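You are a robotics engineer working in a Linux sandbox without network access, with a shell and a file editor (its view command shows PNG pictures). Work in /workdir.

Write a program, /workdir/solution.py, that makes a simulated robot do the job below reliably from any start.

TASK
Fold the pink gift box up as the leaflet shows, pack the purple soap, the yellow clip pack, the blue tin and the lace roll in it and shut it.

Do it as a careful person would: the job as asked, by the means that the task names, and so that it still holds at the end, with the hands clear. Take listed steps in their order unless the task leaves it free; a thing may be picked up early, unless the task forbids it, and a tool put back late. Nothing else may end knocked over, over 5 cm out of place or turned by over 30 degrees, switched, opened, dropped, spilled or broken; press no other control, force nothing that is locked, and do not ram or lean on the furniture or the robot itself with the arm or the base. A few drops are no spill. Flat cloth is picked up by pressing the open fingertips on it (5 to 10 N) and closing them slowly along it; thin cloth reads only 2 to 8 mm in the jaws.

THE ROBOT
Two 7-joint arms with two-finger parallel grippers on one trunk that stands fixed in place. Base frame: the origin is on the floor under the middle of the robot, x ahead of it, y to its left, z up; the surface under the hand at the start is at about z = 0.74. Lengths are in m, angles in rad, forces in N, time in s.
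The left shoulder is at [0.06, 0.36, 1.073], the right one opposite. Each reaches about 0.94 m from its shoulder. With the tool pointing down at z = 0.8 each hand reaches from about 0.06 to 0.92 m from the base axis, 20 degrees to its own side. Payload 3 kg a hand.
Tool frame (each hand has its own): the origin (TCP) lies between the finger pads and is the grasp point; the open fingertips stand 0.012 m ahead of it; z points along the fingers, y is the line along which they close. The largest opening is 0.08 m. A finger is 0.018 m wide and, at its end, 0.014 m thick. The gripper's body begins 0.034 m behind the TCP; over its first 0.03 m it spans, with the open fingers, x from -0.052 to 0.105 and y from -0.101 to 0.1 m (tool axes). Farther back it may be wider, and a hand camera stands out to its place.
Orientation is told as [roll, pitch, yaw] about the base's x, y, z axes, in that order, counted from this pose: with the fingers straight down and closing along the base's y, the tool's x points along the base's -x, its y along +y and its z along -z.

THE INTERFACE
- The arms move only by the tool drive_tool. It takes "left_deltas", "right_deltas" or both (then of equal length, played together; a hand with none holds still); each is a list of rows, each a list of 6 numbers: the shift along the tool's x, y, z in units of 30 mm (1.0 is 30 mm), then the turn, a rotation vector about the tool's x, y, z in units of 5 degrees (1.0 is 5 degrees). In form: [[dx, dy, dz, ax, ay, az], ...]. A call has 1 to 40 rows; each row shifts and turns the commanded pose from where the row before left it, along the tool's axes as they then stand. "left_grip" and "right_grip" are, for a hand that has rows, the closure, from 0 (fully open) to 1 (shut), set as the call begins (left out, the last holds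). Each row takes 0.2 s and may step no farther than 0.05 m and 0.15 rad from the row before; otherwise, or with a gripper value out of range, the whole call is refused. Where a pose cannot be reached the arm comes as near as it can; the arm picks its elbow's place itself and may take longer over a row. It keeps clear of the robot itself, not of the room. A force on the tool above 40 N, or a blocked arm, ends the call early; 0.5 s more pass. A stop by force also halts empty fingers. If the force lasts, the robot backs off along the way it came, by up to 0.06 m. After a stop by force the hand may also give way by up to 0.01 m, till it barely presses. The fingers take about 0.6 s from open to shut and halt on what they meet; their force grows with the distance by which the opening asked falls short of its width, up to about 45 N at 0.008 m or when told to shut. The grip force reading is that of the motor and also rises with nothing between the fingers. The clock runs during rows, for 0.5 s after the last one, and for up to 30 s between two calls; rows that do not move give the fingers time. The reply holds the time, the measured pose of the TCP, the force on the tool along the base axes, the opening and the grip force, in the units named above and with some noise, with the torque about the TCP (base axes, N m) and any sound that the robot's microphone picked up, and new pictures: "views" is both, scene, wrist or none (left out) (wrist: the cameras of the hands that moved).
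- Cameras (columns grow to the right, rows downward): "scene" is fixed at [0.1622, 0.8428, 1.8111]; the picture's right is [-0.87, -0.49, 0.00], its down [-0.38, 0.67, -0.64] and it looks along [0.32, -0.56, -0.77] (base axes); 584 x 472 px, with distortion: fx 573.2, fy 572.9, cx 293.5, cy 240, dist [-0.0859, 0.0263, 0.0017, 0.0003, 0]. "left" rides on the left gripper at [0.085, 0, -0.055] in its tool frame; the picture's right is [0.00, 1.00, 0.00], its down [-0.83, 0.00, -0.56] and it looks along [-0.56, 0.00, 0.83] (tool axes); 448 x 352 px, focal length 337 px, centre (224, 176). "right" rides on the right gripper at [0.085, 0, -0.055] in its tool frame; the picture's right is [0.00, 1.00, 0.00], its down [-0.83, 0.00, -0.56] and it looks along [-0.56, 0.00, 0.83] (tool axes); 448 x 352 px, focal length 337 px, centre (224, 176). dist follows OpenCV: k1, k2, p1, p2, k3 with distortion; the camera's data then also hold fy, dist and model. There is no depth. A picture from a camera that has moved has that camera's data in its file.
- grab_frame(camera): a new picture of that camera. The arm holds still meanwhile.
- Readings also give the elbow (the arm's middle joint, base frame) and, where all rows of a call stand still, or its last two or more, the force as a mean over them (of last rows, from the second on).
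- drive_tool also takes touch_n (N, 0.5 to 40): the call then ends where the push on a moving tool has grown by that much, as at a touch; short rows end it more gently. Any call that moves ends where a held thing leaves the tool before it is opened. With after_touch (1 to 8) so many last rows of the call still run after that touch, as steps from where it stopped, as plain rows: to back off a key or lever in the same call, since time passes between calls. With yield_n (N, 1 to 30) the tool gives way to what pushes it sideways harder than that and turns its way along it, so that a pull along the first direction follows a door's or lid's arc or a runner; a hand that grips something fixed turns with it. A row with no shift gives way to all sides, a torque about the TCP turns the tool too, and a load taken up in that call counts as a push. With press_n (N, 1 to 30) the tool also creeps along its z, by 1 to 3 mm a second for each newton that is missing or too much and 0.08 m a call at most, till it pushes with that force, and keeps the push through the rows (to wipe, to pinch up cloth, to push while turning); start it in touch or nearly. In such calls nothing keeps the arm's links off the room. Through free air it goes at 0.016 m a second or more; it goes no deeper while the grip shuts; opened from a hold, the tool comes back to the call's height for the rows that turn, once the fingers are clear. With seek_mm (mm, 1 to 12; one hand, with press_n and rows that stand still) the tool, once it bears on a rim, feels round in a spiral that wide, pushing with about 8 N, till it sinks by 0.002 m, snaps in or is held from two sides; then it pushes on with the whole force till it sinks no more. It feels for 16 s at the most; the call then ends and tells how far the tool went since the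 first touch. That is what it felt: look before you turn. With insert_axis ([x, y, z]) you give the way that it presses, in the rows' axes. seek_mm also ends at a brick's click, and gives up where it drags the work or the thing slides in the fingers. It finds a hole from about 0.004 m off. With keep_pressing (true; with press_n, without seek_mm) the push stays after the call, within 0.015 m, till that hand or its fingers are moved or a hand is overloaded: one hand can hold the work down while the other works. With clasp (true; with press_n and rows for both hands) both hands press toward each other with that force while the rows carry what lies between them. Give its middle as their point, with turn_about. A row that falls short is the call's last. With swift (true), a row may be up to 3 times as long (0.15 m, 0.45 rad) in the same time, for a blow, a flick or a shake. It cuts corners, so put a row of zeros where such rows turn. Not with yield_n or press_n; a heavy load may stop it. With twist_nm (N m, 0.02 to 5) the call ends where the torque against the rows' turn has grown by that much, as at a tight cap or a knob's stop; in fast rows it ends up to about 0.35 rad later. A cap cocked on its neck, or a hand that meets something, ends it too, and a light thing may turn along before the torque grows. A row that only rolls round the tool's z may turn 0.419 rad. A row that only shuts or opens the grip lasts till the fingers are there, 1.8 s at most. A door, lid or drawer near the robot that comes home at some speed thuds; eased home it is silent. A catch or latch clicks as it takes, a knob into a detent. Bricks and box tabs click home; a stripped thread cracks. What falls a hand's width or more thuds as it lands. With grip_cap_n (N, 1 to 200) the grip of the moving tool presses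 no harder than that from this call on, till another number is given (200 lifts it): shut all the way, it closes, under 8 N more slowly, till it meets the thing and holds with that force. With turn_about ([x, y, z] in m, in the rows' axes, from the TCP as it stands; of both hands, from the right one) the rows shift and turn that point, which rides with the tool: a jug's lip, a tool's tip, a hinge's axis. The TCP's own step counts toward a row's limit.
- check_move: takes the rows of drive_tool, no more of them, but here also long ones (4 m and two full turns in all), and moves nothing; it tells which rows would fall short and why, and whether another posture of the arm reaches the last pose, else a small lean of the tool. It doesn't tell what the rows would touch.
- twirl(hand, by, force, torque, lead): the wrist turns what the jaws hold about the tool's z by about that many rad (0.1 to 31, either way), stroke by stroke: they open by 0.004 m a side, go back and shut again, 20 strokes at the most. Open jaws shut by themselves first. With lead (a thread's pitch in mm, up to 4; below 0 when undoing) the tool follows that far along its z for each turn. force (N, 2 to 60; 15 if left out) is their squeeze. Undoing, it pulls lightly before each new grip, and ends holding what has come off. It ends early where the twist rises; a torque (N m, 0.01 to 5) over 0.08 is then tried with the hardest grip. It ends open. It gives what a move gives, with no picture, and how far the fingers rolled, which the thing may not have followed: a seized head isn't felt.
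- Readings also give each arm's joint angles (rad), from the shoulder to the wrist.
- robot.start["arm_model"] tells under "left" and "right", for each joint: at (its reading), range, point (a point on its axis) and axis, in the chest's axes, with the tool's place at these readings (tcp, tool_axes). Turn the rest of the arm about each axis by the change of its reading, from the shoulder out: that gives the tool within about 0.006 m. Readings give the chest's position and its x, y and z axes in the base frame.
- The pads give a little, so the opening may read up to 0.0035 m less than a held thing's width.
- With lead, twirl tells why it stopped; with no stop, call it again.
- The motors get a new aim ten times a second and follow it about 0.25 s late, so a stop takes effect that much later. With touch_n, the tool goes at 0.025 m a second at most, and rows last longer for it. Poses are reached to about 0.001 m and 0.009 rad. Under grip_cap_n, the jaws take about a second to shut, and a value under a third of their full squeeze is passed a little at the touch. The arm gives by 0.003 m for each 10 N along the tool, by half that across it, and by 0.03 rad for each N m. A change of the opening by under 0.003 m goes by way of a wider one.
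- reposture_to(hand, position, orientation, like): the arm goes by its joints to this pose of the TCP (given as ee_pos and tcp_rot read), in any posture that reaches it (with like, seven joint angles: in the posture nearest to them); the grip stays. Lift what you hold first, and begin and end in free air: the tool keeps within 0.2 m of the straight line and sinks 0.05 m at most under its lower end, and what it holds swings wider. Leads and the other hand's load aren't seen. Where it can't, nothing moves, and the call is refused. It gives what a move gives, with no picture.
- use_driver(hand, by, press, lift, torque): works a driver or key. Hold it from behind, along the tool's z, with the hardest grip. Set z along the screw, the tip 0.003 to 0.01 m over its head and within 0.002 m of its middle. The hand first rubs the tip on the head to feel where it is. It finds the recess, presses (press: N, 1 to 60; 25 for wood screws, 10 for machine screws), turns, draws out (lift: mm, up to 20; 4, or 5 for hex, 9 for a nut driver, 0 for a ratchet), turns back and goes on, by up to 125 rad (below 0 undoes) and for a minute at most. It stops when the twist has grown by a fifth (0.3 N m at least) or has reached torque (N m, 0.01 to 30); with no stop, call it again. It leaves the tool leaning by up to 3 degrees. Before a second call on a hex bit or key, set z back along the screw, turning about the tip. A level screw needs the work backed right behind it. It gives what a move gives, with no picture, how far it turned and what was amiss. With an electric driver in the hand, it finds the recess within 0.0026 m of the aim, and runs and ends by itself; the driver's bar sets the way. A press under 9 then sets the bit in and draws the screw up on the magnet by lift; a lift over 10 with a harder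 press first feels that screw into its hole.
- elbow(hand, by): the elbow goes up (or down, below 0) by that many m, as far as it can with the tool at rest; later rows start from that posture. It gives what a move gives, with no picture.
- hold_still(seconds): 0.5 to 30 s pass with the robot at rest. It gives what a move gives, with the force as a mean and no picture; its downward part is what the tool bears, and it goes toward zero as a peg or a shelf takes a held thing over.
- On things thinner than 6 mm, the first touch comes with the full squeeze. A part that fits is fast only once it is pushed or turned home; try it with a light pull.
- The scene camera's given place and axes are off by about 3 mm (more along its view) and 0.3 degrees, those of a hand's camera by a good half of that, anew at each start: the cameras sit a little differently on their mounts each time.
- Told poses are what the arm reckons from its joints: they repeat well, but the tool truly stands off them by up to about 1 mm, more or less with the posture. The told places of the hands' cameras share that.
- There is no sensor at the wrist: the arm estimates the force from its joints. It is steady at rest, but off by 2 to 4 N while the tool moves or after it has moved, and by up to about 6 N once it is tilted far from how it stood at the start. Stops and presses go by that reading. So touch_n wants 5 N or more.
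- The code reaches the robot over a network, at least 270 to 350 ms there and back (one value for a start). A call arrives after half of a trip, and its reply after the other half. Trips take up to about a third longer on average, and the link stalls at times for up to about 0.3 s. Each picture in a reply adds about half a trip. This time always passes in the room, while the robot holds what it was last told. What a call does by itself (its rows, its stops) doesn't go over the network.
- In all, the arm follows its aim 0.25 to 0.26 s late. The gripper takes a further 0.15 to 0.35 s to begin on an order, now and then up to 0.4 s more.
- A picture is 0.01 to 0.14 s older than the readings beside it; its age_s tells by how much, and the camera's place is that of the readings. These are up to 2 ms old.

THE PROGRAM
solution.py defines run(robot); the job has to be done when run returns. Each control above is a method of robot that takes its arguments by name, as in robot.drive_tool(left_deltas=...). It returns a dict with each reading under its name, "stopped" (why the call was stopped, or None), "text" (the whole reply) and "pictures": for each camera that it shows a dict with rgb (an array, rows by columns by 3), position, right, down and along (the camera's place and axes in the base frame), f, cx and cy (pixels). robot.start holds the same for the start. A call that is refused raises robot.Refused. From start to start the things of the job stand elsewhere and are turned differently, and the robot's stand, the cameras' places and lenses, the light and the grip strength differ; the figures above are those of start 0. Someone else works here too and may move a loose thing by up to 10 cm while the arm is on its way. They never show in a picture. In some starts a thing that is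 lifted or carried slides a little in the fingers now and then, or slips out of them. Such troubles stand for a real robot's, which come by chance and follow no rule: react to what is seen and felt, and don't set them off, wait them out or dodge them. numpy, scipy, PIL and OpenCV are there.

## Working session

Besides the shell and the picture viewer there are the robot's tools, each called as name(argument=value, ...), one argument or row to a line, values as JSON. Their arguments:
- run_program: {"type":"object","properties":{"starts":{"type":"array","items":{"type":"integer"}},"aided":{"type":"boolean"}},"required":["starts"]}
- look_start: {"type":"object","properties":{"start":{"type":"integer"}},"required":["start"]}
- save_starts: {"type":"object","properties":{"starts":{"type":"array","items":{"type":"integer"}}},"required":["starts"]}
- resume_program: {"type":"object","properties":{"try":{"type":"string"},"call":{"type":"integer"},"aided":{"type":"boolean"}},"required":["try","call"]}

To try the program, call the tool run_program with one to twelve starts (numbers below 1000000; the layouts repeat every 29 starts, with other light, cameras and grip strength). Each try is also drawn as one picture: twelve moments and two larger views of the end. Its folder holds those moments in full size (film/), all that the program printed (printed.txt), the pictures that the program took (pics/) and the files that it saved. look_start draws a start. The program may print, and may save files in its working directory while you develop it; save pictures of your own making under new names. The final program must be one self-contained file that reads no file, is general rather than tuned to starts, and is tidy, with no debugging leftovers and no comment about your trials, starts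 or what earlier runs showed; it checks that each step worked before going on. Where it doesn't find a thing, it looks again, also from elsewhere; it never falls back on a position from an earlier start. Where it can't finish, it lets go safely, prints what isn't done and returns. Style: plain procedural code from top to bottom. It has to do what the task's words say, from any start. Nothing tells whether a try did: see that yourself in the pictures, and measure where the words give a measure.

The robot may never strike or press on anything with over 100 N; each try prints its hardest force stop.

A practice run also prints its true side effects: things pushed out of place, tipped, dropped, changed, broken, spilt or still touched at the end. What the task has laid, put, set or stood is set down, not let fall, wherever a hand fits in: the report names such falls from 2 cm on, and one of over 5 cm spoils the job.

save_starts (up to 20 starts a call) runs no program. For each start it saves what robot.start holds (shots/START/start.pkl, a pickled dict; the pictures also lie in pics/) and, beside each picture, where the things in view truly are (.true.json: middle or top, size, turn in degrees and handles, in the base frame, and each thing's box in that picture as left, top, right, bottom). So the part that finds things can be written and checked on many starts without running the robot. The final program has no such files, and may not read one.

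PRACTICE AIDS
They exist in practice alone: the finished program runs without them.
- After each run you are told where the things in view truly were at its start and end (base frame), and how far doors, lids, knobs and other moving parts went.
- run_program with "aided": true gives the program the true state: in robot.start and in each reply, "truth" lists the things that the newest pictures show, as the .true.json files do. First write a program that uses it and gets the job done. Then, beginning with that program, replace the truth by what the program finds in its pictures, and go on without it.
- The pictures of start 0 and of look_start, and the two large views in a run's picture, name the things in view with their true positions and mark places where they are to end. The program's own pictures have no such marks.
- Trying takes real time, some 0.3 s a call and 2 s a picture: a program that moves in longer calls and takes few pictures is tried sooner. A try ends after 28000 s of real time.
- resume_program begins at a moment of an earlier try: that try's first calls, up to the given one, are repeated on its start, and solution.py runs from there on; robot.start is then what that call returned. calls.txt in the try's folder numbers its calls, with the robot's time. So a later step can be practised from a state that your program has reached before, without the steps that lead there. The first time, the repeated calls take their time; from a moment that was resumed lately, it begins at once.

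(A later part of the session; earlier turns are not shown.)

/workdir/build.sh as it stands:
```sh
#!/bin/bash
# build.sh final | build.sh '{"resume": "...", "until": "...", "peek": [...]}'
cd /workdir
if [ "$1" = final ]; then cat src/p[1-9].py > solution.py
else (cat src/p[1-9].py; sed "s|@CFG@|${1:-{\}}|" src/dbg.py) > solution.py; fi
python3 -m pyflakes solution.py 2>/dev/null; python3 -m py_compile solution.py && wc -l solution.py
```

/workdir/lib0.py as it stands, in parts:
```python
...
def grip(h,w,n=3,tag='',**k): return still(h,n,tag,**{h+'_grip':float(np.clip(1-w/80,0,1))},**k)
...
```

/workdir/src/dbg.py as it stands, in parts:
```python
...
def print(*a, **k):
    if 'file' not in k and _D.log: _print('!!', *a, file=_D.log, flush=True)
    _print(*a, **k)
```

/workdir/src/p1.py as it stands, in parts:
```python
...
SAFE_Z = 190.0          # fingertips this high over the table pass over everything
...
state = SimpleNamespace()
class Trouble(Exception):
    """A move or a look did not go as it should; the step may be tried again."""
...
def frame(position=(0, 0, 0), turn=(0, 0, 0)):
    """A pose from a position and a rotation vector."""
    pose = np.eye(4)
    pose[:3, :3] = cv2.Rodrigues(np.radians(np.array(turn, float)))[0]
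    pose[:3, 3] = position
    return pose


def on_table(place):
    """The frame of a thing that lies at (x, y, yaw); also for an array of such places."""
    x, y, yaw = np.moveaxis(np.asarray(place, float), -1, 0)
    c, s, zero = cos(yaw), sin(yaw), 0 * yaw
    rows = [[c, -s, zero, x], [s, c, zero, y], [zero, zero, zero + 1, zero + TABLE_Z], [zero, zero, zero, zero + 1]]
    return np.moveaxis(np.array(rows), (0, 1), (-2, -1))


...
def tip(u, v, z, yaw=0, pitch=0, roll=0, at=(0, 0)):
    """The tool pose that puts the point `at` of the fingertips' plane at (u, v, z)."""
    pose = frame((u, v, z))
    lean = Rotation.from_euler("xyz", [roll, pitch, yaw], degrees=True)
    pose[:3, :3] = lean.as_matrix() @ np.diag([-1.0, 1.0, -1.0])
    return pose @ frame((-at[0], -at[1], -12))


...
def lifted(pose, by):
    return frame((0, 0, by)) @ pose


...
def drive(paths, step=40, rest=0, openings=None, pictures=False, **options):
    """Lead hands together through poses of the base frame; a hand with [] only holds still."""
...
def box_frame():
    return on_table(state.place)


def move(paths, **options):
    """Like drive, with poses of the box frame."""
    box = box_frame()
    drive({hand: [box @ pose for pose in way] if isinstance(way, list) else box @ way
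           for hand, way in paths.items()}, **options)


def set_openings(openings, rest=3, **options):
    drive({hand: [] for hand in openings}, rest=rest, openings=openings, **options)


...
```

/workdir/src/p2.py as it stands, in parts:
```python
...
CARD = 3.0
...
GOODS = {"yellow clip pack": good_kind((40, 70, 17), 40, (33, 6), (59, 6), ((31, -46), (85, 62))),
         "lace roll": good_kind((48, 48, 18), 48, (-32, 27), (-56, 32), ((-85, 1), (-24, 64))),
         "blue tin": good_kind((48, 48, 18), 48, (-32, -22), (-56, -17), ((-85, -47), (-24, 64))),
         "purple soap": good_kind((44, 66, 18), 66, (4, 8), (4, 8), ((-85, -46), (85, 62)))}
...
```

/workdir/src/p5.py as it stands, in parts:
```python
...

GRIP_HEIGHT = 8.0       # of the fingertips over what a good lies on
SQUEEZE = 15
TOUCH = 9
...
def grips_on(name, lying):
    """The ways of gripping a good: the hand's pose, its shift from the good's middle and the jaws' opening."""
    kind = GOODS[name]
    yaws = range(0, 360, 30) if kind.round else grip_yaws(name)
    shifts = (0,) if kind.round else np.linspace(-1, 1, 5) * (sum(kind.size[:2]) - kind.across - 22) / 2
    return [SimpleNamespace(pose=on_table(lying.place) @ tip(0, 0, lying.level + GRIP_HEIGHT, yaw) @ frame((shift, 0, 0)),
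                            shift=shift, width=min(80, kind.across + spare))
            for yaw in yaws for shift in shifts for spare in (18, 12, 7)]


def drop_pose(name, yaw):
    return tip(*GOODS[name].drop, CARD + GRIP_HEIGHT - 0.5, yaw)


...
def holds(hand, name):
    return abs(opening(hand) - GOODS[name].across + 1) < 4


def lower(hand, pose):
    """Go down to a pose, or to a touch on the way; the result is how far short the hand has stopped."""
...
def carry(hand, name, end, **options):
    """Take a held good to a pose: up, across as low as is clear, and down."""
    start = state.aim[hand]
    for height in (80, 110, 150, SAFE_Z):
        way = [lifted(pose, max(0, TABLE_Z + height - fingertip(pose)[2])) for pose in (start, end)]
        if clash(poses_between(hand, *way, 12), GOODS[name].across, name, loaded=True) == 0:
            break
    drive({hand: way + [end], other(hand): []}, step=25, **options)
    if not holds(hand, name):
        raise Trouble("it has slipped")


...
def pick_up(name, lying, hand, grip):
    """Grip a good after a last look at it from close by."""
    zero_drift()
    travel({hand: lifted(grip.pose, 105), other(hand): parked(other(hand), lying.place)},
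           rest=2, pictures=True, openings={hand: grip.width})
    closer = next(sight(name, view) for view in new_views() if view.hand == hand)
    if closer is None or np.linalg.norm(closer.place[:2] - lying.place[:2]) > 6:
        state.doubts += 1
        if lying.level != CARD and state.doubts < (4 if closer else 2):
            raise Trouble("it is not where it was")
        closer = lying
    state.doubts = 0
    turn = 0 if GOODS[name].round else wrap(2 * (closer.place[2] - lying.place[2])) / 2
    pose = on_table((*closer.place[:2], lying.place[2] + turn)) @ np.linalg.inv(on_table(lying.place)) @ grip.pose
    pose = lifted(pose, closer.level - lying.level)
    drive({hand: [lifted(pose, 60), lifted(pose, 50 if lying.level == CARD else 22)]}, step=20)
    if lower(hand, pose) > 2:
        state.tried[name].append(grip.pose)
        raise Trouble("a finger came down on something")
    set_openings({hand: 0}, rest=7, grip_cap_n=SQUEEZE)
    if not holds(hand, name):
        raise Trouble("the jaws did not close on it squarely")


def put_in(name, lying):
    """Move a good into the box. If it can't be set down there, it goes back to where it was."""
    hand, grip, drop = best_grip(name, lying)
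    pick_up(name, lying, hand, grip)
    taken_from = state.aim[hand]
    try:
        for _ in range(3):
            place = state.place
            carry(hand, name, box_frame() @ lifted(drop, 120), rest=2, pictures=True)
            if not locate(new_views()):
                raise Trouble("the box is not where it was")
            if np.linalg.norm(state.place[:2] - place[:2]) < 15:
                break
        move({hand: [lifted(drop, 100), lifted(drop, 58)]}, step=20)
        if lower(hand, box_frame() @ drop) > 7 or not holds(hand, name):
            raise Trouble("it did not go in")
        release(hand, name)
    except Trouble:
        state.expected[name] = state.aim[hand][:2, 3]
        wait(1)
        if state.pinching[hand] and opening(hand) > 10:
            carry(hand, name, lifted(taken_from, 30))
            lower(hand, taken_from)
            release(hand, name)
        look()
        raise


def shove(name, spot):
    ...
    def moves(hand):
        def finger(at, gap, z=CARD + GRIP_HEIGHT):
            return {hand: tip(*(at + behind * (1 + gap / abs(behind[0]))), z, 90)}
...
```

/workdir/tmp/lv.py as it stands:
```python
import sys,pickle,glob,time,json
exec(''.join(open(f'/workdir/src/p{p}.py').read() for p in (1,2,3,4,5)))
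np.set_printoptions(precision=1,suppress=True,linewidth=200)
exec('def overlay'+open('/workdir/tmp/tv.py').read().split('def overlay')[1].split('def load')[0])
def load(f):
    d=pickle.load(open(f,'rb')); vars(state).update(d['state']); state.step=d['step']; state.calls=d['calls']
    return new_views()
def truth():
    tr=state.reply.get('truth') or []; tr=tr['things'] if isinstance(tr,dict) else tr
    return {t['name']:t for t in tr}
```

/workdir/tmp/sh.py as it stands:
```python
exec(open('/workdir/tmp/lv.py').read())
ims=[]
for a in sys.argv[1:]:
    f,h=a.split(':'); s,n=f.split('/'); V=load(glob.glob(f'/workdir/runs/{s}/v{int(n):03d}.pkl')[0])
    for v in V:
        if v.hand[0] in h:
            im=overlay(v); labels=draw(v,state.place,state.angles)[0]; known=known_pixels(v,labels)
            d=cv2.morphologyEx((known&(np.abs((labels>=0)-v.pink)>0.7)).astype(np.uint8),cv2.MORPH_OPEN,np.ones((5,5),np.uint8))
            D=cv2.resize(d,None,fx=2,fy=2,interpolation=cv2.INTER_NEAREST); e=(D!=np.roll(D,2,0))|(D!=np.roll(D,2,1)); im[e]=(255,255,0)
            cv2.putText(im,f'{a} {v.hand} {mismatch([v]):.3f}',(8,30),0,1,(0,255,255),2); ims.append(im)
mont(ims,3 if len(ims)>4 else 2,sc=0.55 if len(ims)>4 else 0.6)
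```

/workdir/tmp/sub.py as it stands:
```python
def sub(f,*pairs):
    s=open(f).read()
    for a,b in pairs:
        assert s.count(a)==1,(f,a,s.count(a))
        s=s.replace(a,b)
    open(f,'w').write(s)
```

```bash
cd /workdir && cut -c1-150 runs/085_start55/log.txt | head -36; ./build.sh '{"resume":"/workdir/runs/084_start38/ck_270.pkl","until":"yellow clip pack"}'
```

```text
265 CHECK 0.5s 11 every row is in reach
yellow clip pack (call 265, real 646)
266 t=780 l[-313.9  252.6  258.5] F[0 0 1] o80 r[ 250.  -175.2  214.9] F[ 0 -2  0] o80
  find v38 c266 L8 [ 510.7 -199.8   60.4] err[-1.3 -0.8]
269 t=791 l[-313.5  252.7  259.9] F[ 2 -1  0] o80 r[ 299.7 -196.2  121.3] F[ 0 -2 -1] o58
270 t=794 r[ 298.1 -196.    38.1] F[0 0 0] o58
271 t=796 r[ 299.  -195.8   25.1] F[-1 -1  0] o58 STOP stopped in row 5 (right hand): the force on the tool changed by as much as was asked; the comma
!! yellow clip pack: a finger came down on something
272 t=799 r[ 299.2 -195.9  189.8] F[-1 -2  0] o58
273 t=806 l[-313.6  252.6  259.9] F[0 0 1] o80 r[ 299.8 -196.5  213.6] F[-1 -1  0] o80
274 t=810 l[-313.5  252.7  259.9] F[ 0 -1  1] o80 r[ 299.8 -196.9  213.5] F[ 0 -1 -1] o80
  find v41 c274 L8 [ 503.1 -172.5   63. ] err[-0.9 -2.5]
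277 t=822 l[-313.6  252.8  259.9] F[ 1 -1  1] o80 r[ 251.5 -193.4  120.9] F[-1  1 -1] o58
278 t=824 r[ 249.2 -190.1   37.7] F[-3  0  1] o58
279 t=826 r[ 249.3 -189.5   16.1] F[-2  0 -1] o58
280 t=830 r[ 249.3 -189.5   16.2] F[-1  0 -1] o39/12
281 t=835 l[-313.9  252.9  259.9] F[ 1  0 -1] o80 r[ 33.2 -18.1 129.8] F[-1  1  0] o39/12
282 t=837 r[ 32.9 -18.3  68. ] F[ 0  1 -1] o39/12
283 t=841 r[ 33.1 -18.7  11.2] F[-1 -1  2] o39/12
284 t=843 r[ 33.  -18.6  10.2] F[0 0 1] o46
285 t=845 r[ 32.9 -18.5  70.4] F[ 0 -1 -1] o46
286 t=850 l[ 33.  -18.4 215.3] F[ 1 -3  0] o80 r[ 290.4 -270.6  259.9] F[ 0 -1 -1] o80 q3=113
288 UNWIND right [-99.  52. 113. 149. -42.  60. -44.] [ 21. -21.  -8. 151.  12.  48. -84.] None t=856
289 t=858 l[ 33.  -18.1 215.1] F[ 1 -2  1] o80 r[ 290.5 -270.7  260.2] F[-1 -1  0] o80
  find v44 c289 L3 in[34.9  6.3] y-0 err[ 0.2 -0.9]
   box v44 c289 t=858 at[464,155,-49] mm=0.007 err[-0.4,-0.6,-0.1]
292 t=869 l[ -7.8   6.4 129.8] F[ 3 -1  0] o3 r[ 231.  -218.1  261.5] F[ 0  0 -1] o80
293 t=871 l[-7.8  6.4 32.3] F[ 1 -1  1] o3
294 t=873 l[-7.7  6.4 11.3] F[0 0 0] o3
295 t=875 l[-0.8  6.  10.9] F[0 0 0] o3
296 t=878 l[23.6  6.2 11. ] F[-2 -2 -1] o3
297 t=879 l[17.9  6.4 10.9] F[ 0 -1  0] o3
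298 t=881 l[17.3  6.5 79.5] F[1 0 0] o3
299 t=888 l[ 35.2   6.5 215.2] F[1 0 0] o80 r[ 280.8 -261.   259.8] F[-2 -1 -1] o80
  find v46 c299 L3 in[61.1  6.3] y-1 err[ 0.4 -0.5]
   box v46 c299 t=888 at[464,156,-49] mm=0.006 err[-0.3,-0.4,-0.2]
1897 solution.py
```

resume_program(
  try="084_start38",
  call=270,
  aided=true,
)

```text
start 38: the program ran to its end; ended at 776 s after 26 calls; force stops 3, the hardest at 40 N; side effects: none; picture: runs/086_start38/film.png
truly, at the start (base frame, m): pink gift box middle [0.546, 0.177, 0.741], turned 119.0 degrees; purple soap middle [0.493, -0.081, 0.757], turned -30.0 degrees; pink gift box inside top [0.545, 0.176, 0.743], turned 119.0 degrees; yellow clip pack middle [0.565, -0.123, 0.756], turned -30.0 degrees; blue tin middle [0.52, -0.202, 0.757], turned -30.0 degrees; lace roll middle [0.447, -0.16, 0.757], turned -30.0 degrees; pink gift box back wall middle [0.467, 0.133, 0.741], turned to -0.0 degrees (shut 90.0, open 0.0); pink gift box left back ear middle [0.523, 0.032, 0.741], turned to 0.0 degrees (shut 90.0, open 0.0); pink gift box left side middle [0.603, 0.076, 0.741], turned to -0.0 degrees (shut 90.0, open 0.0); pink gift box lid middle [0.391, 0.091, 0.741], turned to -0.0 degrees (shut 90.0, open 0.0); pink gift box front wall middle [0.626, 0.221, 0.741], turned to -0.0 degrees (shut 90.0, open 0.0); pink gift box right back ear middle [0.411, 0.234, 0.741], turned to 0.0 degrees (shut 90.0, open 0.0); pink gift box right side middle [0.49, 0.278, 0.741], turned to 0.0 degrees (shut 90.0, open 0.0); board of goods middle [0.507, -0.139, 0.744], turned -30.0 degrees; pink gift box left lid wing middle [0.44, -0.003, 0.741], turned to 0.0 degrees (shut 90.0, open 0.0);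 pink gift box wall top middle [0.65, 0.235, 0.741], turned to -0.0 degrees (shut 90.0, open 0.0)
truly, at the end (base frame, m): pink gift box middle [0.542, 0.159, 0.741], turned -60.0 degrees; purple soap middle [0.492, -0.081, 0.757], turned -30.0 degrees; pink gift box inside top [0.543, 0.16, 0.743], turned -60.0 degrees; yellow clip pack middle [0.565, -0.124, 0.756], turned -30.0 degrees; blue tin middle [0.519, -0.202, 0.757], turned -30.0 degrees; lace roll middle [0.447, -0.16, 0.757], turned -30.0 degrees; pink gift box left lid wing middle [0.63, 0.323, 0.81], turned to 52.9 degrees (shut 90.0, open 0.0); pink gift box lid flap middle [0.718, 0.26, 0.841], turned to 102.7 degrees (shut 90.0, open 0.0); pink gift box right side middle [0.587, 0.08, 0.766], turned to 90.4 degrees (shut 90.0, open 0.0); pink gift box lid middle [0.683, 0.24, 0.796], turned to -0.6 degrees (shut 90.0, open 0.0); pink gift box right back ear middle [0.629, 0.136, 0.766], turned to 88.1 degrees (shut 90.0, open 0.0); pink gift box wall top middle [0.487, 0.127, 0.791], turned to 82.2 degrees (shut 90.0, open 0.0); pink gift box right lid wing middle [0.728, 0.152, 0.81], turned to 51.0 degrees (shut 90.0, open 0.0); pink gift box left back ear middle [0.566, 0.246, 0.765], turned to 87.7 degrees (shut 90.0, open 0.0); pink gift box inner wall middle [0.49, 0.129, 0.767], turned to 96.9 degrees (shut 90.0, open 0.0); pink gift box front wall middle [0.484, 0.126, 0.766], turned to 89.5 degrees (shut 90.0, open 0.0)
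truly, parts that move: pink gift box back wall turns from 90 (shut) to 0 (open) degrees: -0 at the start, -0.5 to 32 on the way, 29.9 at the end; pink gift box left back ear turns from 90 (shut) to 0 (open) degrees: 0 at the start, -2.9 to 152.1 on the way, 87.7 at the end; pink gift box left side turns from 90 (shut) to 0 (open) degrees: -0 at the start, -0 to 135.9 on the way, 91.4 at the end; pink gift box lid turns from 90 (shut) to 0 (open) degrees: -0 at the start, -0.6 to 5 on the way, -0.6 at the end; pink gift box front wall turns from 90 (shut) to 0 (open) degrees: -0 at the start, -0 to 90.5 on the way, 89.5 at the end; pink gift box right back ear turns from 90 (shut) to 0 (open) degrees: 0 at the start, -2.3 to 149.9 on the way, 88.1 at the end; pink gift box right side turns from 90 (shut) to 0 (open) degrees: 0 at the start, -0.1 to 135.5 on the way, 90.4 at the end; pink gift box left lid wing turns from 90 (shut) to 0 (open) degrees: 0 at the start, 0 to 99.3 on the way, 52.9 at the end
back wall: the box is not where it was
```

```bash
cd /workdir && cut -c1-230 runs/086_start38/log.txt | head -46
```

```text
back wall (call 270, real 630)
271 CHECK 1.1s 12 left hand would fall short: row 9 (row 9: the arm would meet the other arm; short by 0.009 m and 0.07 rad; another posture of the arm reaches the last pose)
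272 CHECK 0.7s 12 left hand would fall short: row 8, 9, 10 (row 8: the arm would meet the other arm; short by 0.013 m and 0.105 rad; another posture of the arm reaches the last p
273 CHECK 0.7s 12 left hand would fall short: row 8, 9, 10 (row 8: the arm would meet the other arm; short by 0.035 m and 0.279 rad; another posture of the arm reaches the last p
274 CHECK 0.7s 12 left hand would fall short: row 8, 9, 10 (row 8: the arm would meet the other arm; short by 0.036 m and 0.279 rad; another posture of the arm reaches the last p
275 CHECK 0.7s 12 right hand would fall short: row 8, 9, 10 (row 8: the arm would meet the other arm; short by 0.02 m and 0.157 rad; another posture of the arm reaches the last p
276 CHECK 0.6s 12 left hand would fall short: row 9 (row 9: the arm would meet the other arm; short by 0.008 m and 0.052 rad; another posture of the arm reaches the last pose)
277 CHECK 0.6s 12 left hand would fall short: row 8, 9, 10 (row 8: the arm would meet the other arm; short by 0.034 m and 0.279 rad; another posture of the arm reaches the last p
278 CHECK 0.8s 12 right hand would fall short: row 9 (row 9: the arm would meet the other arm; short by 0.007 m and 0.052 rad; another posture of the arm reaches the last pose)
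279 CHECK 0.7s 12 left hand would fall short: row 8, 9, 10 (row 8: the arm would meet the other arm; short by 0.01 m and 0.07 rad; another posture of the arm reaches the last pos
280 CHECK 0.7s 12 left hand would fall short: row 8, 9, 10 (row 8: the arm would meet the other arm; short by 0.028 m and 0.227 rad; another posture of the arm reaches the last p
  carry [482. 140. -50.]
283 t=739 l[-93.7  -0.4  90.2] F[-2  1  2] o40 r[ 204.1 -243.8  260.2] F[ 0  2 -2] o80
!! back wall: the box is not where it was
284 t=742 l[-94.8  -0.6 190. ] F[1 2 1] o40
285 t=748 l[-129.9  182.   219.9] F[1 1 0] o80 r[130.5 -36.  219.9] F[-1  1  1] o80
  look v35 c285 t=748 at[512,133,-50] mm=0.000 err[-0.1,0.4,0.5] BW=30
286 CHECK 1.1s 11 every row is in reach
  carry [542. 160. -60.]
289 t=758 l[-89.7  -0.2  89.3] F[-1  0  0] o40 r[ 196.4 -249.6  259.8] F[-2  2 -1] o80
290 t=760 l[-90.9   0.3  28.1] F[0 2 1] o40
291 t=762 l[-91.    0.4  28. ] F[-1  2  1] o3/37
292 t=766 l[-89.4  56.4  27.9] F[-2  1  2] o3/37
293 t=768 l[-90.1  -0.2  27.9] F[-2  1  2] o30
294 t=770 l[-88.9  -0.7  79.4] F[-1  2  0] o30
295 t=775 l[-145.9  159.2  220.3] F[0 3 0] o79 r[146.9 -11.2 219.8] F[-1  0  0] o80
  look v37 c295 t=775 at[542,159,-60] mm=0.000 err[-0.4,-0.4,-0.2] BW=30
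296 CHECK 0.8s 11 every row is in reach
```

```bash
cd /workdir && sed -n '/^lace/,$p' runs/085_start55/log.txt | cut -c1-170; python3 tmp/sh.py 085_start55/50:l 085_start55/51:l 085_start55/53:l 085_start55/55:l 2>&1 | tail -n 2
```

```text
lace roll (call 299, real 726)
300 t=894 l[-314.1  254.7  260.2] F[0 0 0] o80 r[ 186.7 -147.   215. ] F[ 0 -1  0] o80
  find v47 c300 L8 [475.  -81.  112.5] err[-1. -1.]
303 t=902 l[ 186.2 -146.4  121.3] F[ 1 -3  1] o66 r[ 442.4 -401.   260. ] F[ 0 -1 -2] o80
304 t=905 l[ 187.9 -145.9   38.1] F[1 0 2] o66
305 t=907 l[ 187.8 -145.8   16.4] F[ 0 -1  0] o66
306 t=910 l[ 187.8 -145.9   16.4] F[ 1 -2 -1] o47/14
307 t=915 l[-32.   26.8 130.9] F[ 0 -1  1] o47/12 r[ 442.2 -401.   260.1] F[-1  1 -1] o80
308 t=917 l[-31.8  27.1  68.3] F[ 1 -1  2] o47/12
309 t=921 l[-31.8  26.7  17.9] F[ 0 -1  1] o47/12 STOP stopped in row 12 (left hand): the force on the tool changed by as much as was asked; the commanded pose now lies o
310 t=923 l[-31.7  26.7  17.9] F[ 0 -1  0] o47/12 r[ 444.6 -398.7  260.1] F[-2  0 -1] o80
311 t=925 l[ 1.9  0.9 81. ] F[ 1 -1  1] o35 r[ 445.3 -399.2  259.8] F[-1  2 -1] o80 STOP stopped in row 7 (left hand): the held thing left the tool; the commanded pose is
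!! lace roll: stopped in row 7 (left hand): the held thing left the tool; the commanded pose is now the measured one
312 t=927 l[ 0.8  1.7 80.4] F[ 1 -1  0] o59
313 t=929 l[  0.3   1.5 189.2] F[ 0 -1  0] o59
314 t=937 l[-33.1  27.3 214.1] F[ 2 -1  0] o80 r[ 232.7 -216.9  260. ] F[ 0 -1  1] o80
  find v50 c314 L3 in[-10.8  11.6] y0 err[ 0.4 -0.7]
   box v50 c314 t=937 at[464,156,-49] mm=0.006 err[-1.3,-0.4,-0.2]
317 t=949 l[-10.4  11.6 116.3] F[ 0 -1  0] o66 r[ 252.  -236.   260.1] F[ 0  0 -1] o80
318 t=951 l[-10.1  10.7  61.2] F[ 1 -1  0] o66
319 t=954 l[-9.6 10.7 11.5] F[ 1 -1  0] o66
320 t=957 l[-9.7 10.8 11.5] F[ 1 -1  1] o47/13
321 t=960 l[-31.9  27.1 130.4] F[ 1 -1  0] o47/13 r[ 252.  -236.1  260.1] F[ 0  0 -1] o80
322 t=963 l[-32.   26.4  69. ] F[-1 -1  1] o47/12
323 t=966 l[-31.9  26.8  11.7] F[ 1 -1  0] o47/13 STOP stopped in row 13 (left hand): the force on the tool changed by as much as was asked; the commanded pose now lies o
324 t=968 l[-31.9  26.8  11.7] F[ 1 -1  0] o54
325 t=970 l[-32.5  27.   71. ] F[1 0 2] o54
326 t=978 l[-31.9  27.3 214.5] F[0 0 0] o80 r[ 232.1 -218.4  260.6] F[-2  0 -1] o80
  find v53 c326 L3 in[-31.1  28.4] y-0 err[ 0.2 -0.5]
   box v53 c326 t=978 at[464,155,-49] mm=0.006 err[-1.0,-0.5,-0.2]
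329 t=989 l[ 16.   27.5 129.9] F[ 0 -1 -1] o4 r[ 231.6 -218.6  260. ] F[ 1  1 -1] o80
330 t=991 l[16.1 28.6 31.6] F[ 1 -2  2] o4
331 t=993 l[16.4 28.  11.3] F[-1 -1  1] o4
332 t=995 l[ 8.7 28.3 11.4] F[-1 -1  1] o4
333 t=998 l[-16.8  31.8  10.8] F[ 2 -1  0] o4
334 t=999 l[-10.2  31.8  10.9] F[0 0 1] o4
335 t=1001 l[-10.8  31.9  80.3] F[-1  1  1] o4
336 t=1008 l[-31.8  28.2 214.4] F[ 0 -1 -1] o80 r[ 231.6 -218.6  260. ] F[ 1  0 -1] o80
  find v55 c336 L3 in[-56.5  28.7] y0 err[-0.4 -0.1]
   box v55 c336 t=1008 at[464,155,-49] mm=0.006 err[-1.2,-0.6,-0.1]
```

```bash
cd /workdir && python3 - <<'E'
exec(open('tmp/sub.py').read())
sub('src/p5.py',
('''GRIP_HEIGHT = 8.0       # of the fingertips over what a good lies on
''','''GRIP_HEIGHT = 2.5       # of the fingertips over what a good lies on
DEEPEST = 8.5           # fingertips this high in the box leave the palm just over its walls
'''),
('''    return [SimpleNamespace(pose=on_table(lying.place) @ tip(0, 0, lying.level + GRIP_HEIGHT, yaw) @ frame((shift, 0, 0)),
''','''    z = DEEPEST if lying.level == CARD else lying.level + GRIP_HEIGHT
    return [SimpleNamespace(pose=on_table(lying.place) @ tip(0, 0, z, yaw) @ frame((shift, 0, 0)),
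'''),
("tip(*GOODS[name].drop, CARD + GRIP_HEIGHT - 0.5, yaw)","tip(*GOODS[name].drop, DEEPEST, yaw)"),
("z=CARD + GRIP_HEIGHT):","z=DEEPEST + 2.5):"),
('''    drive({hand: [lifted(pose, 60), lifted(pose, 50 if lying.level == CARD else 22)]}, step=20)
    if lower(hand, pose) > 2:
        state.tried[name].append(grip.pose)
        raise Trouble("a finger came down on something")
    set_openings({hand: 0}, rest=7, grip_cap_n=SQUEEZE)
''','''    drive({hand: [lifted(pose, 65), lifted(pose, 52 if lying.level == CARD else 27)]}, step=20)
    short = lower(hand, pose)
    if short > 7:
        state.tried[name].append(grip.pose)
        raise Trouble("a finger came down on something")
    drive({hand: lifted(state.aim[hand], 2 * (short > 0.5))}, rest=7, openings={hand: 0}, grip_cap_n=SQUEEZE)
'''),
('''        move({hand: [lifted(drop, 100), lifted(drop, 58)]}, step=20)
        if lower(hand, box_frame() @ drop) > 7 or not holds(hand, name):
            raise Trouble("it did not go in")
''','''        move({hand: [lifted(drop, 100), lifted(drop, 62)]}, step=20)
        short = lower(hand, box_frame() @ drop)     # a good that has slid in the jaws meets the floor early
        if short > 12.5 or not holds(hand, name):
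            raise Trouble("it did not go in")
'''),
("for height in (80, 110, 150, SAFE_Z):","for height in (78, 110, 150, SAFE_Z):"))
E
grep -n "LOAD_BLOCK =" src/p2.py; ./build.sh '{"resume":"/workdir/runs/084_start34/ck_310.pkl","until":"shut"}'; grep -n "'purple soap' not in" src/dbg.py; python3 -c "
import pickle;print(pickle.load(open('runs/084_start34/ck_310.pkl','rb'))['done'])"
```

```text
76:LOAD_BLOCK = ((-38, 38), (-38, 38), (-2, 23))
1901 solution.py
95:    if 'purple soap' not in _D.done: _pack_goods()
['survey', 'left side', 'right side', 'right front ear', 'right back ear', 'left front ear', 'left back ear', 'front wall', 'right wing', 'left wing', 'flap', 'back wall', 'yellow clip pack', 'lace roll', 'blue tin']
```

```bash
cd /workdir; cat build.sh; wc -l src/*.py solution.py; ls runs | tail -20
```

```text
#!/bin/bash
# build.sh final | build.sh '{"resume": "...", "until": "...", "peek": [...]}'
cd /workdir
if [ "$1" = final ]; then cat src/p[1-9].py > solution.py
else (cat src/p[1-9].py; sed "s|@CFG@|${1:-{\}}|" src/dbg.py) > solution.py; fi
python3 -m pyflakes solution.py 2>/dev/null; python3 -m py_compile solution.py && wc -l solution.py
   108 src/dbg.py
    23 src/gather.py
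   301 src/p1.py
   469 src/p2.py
   343 src/p3.py
   295 src/p4.py
   357 src/p5.py
    28 src/p9.py
  1901 solution.py
  3825 total
080_start27
080_start28
080_start6
081_start18
082_start28
083_start24
084_start30
084_start32
084_start33
084_start34
084_start36
084_start37
084_start38
084_start41
084_start43
084_start44
084_start45
084_start55
085_start55
086_start38
```

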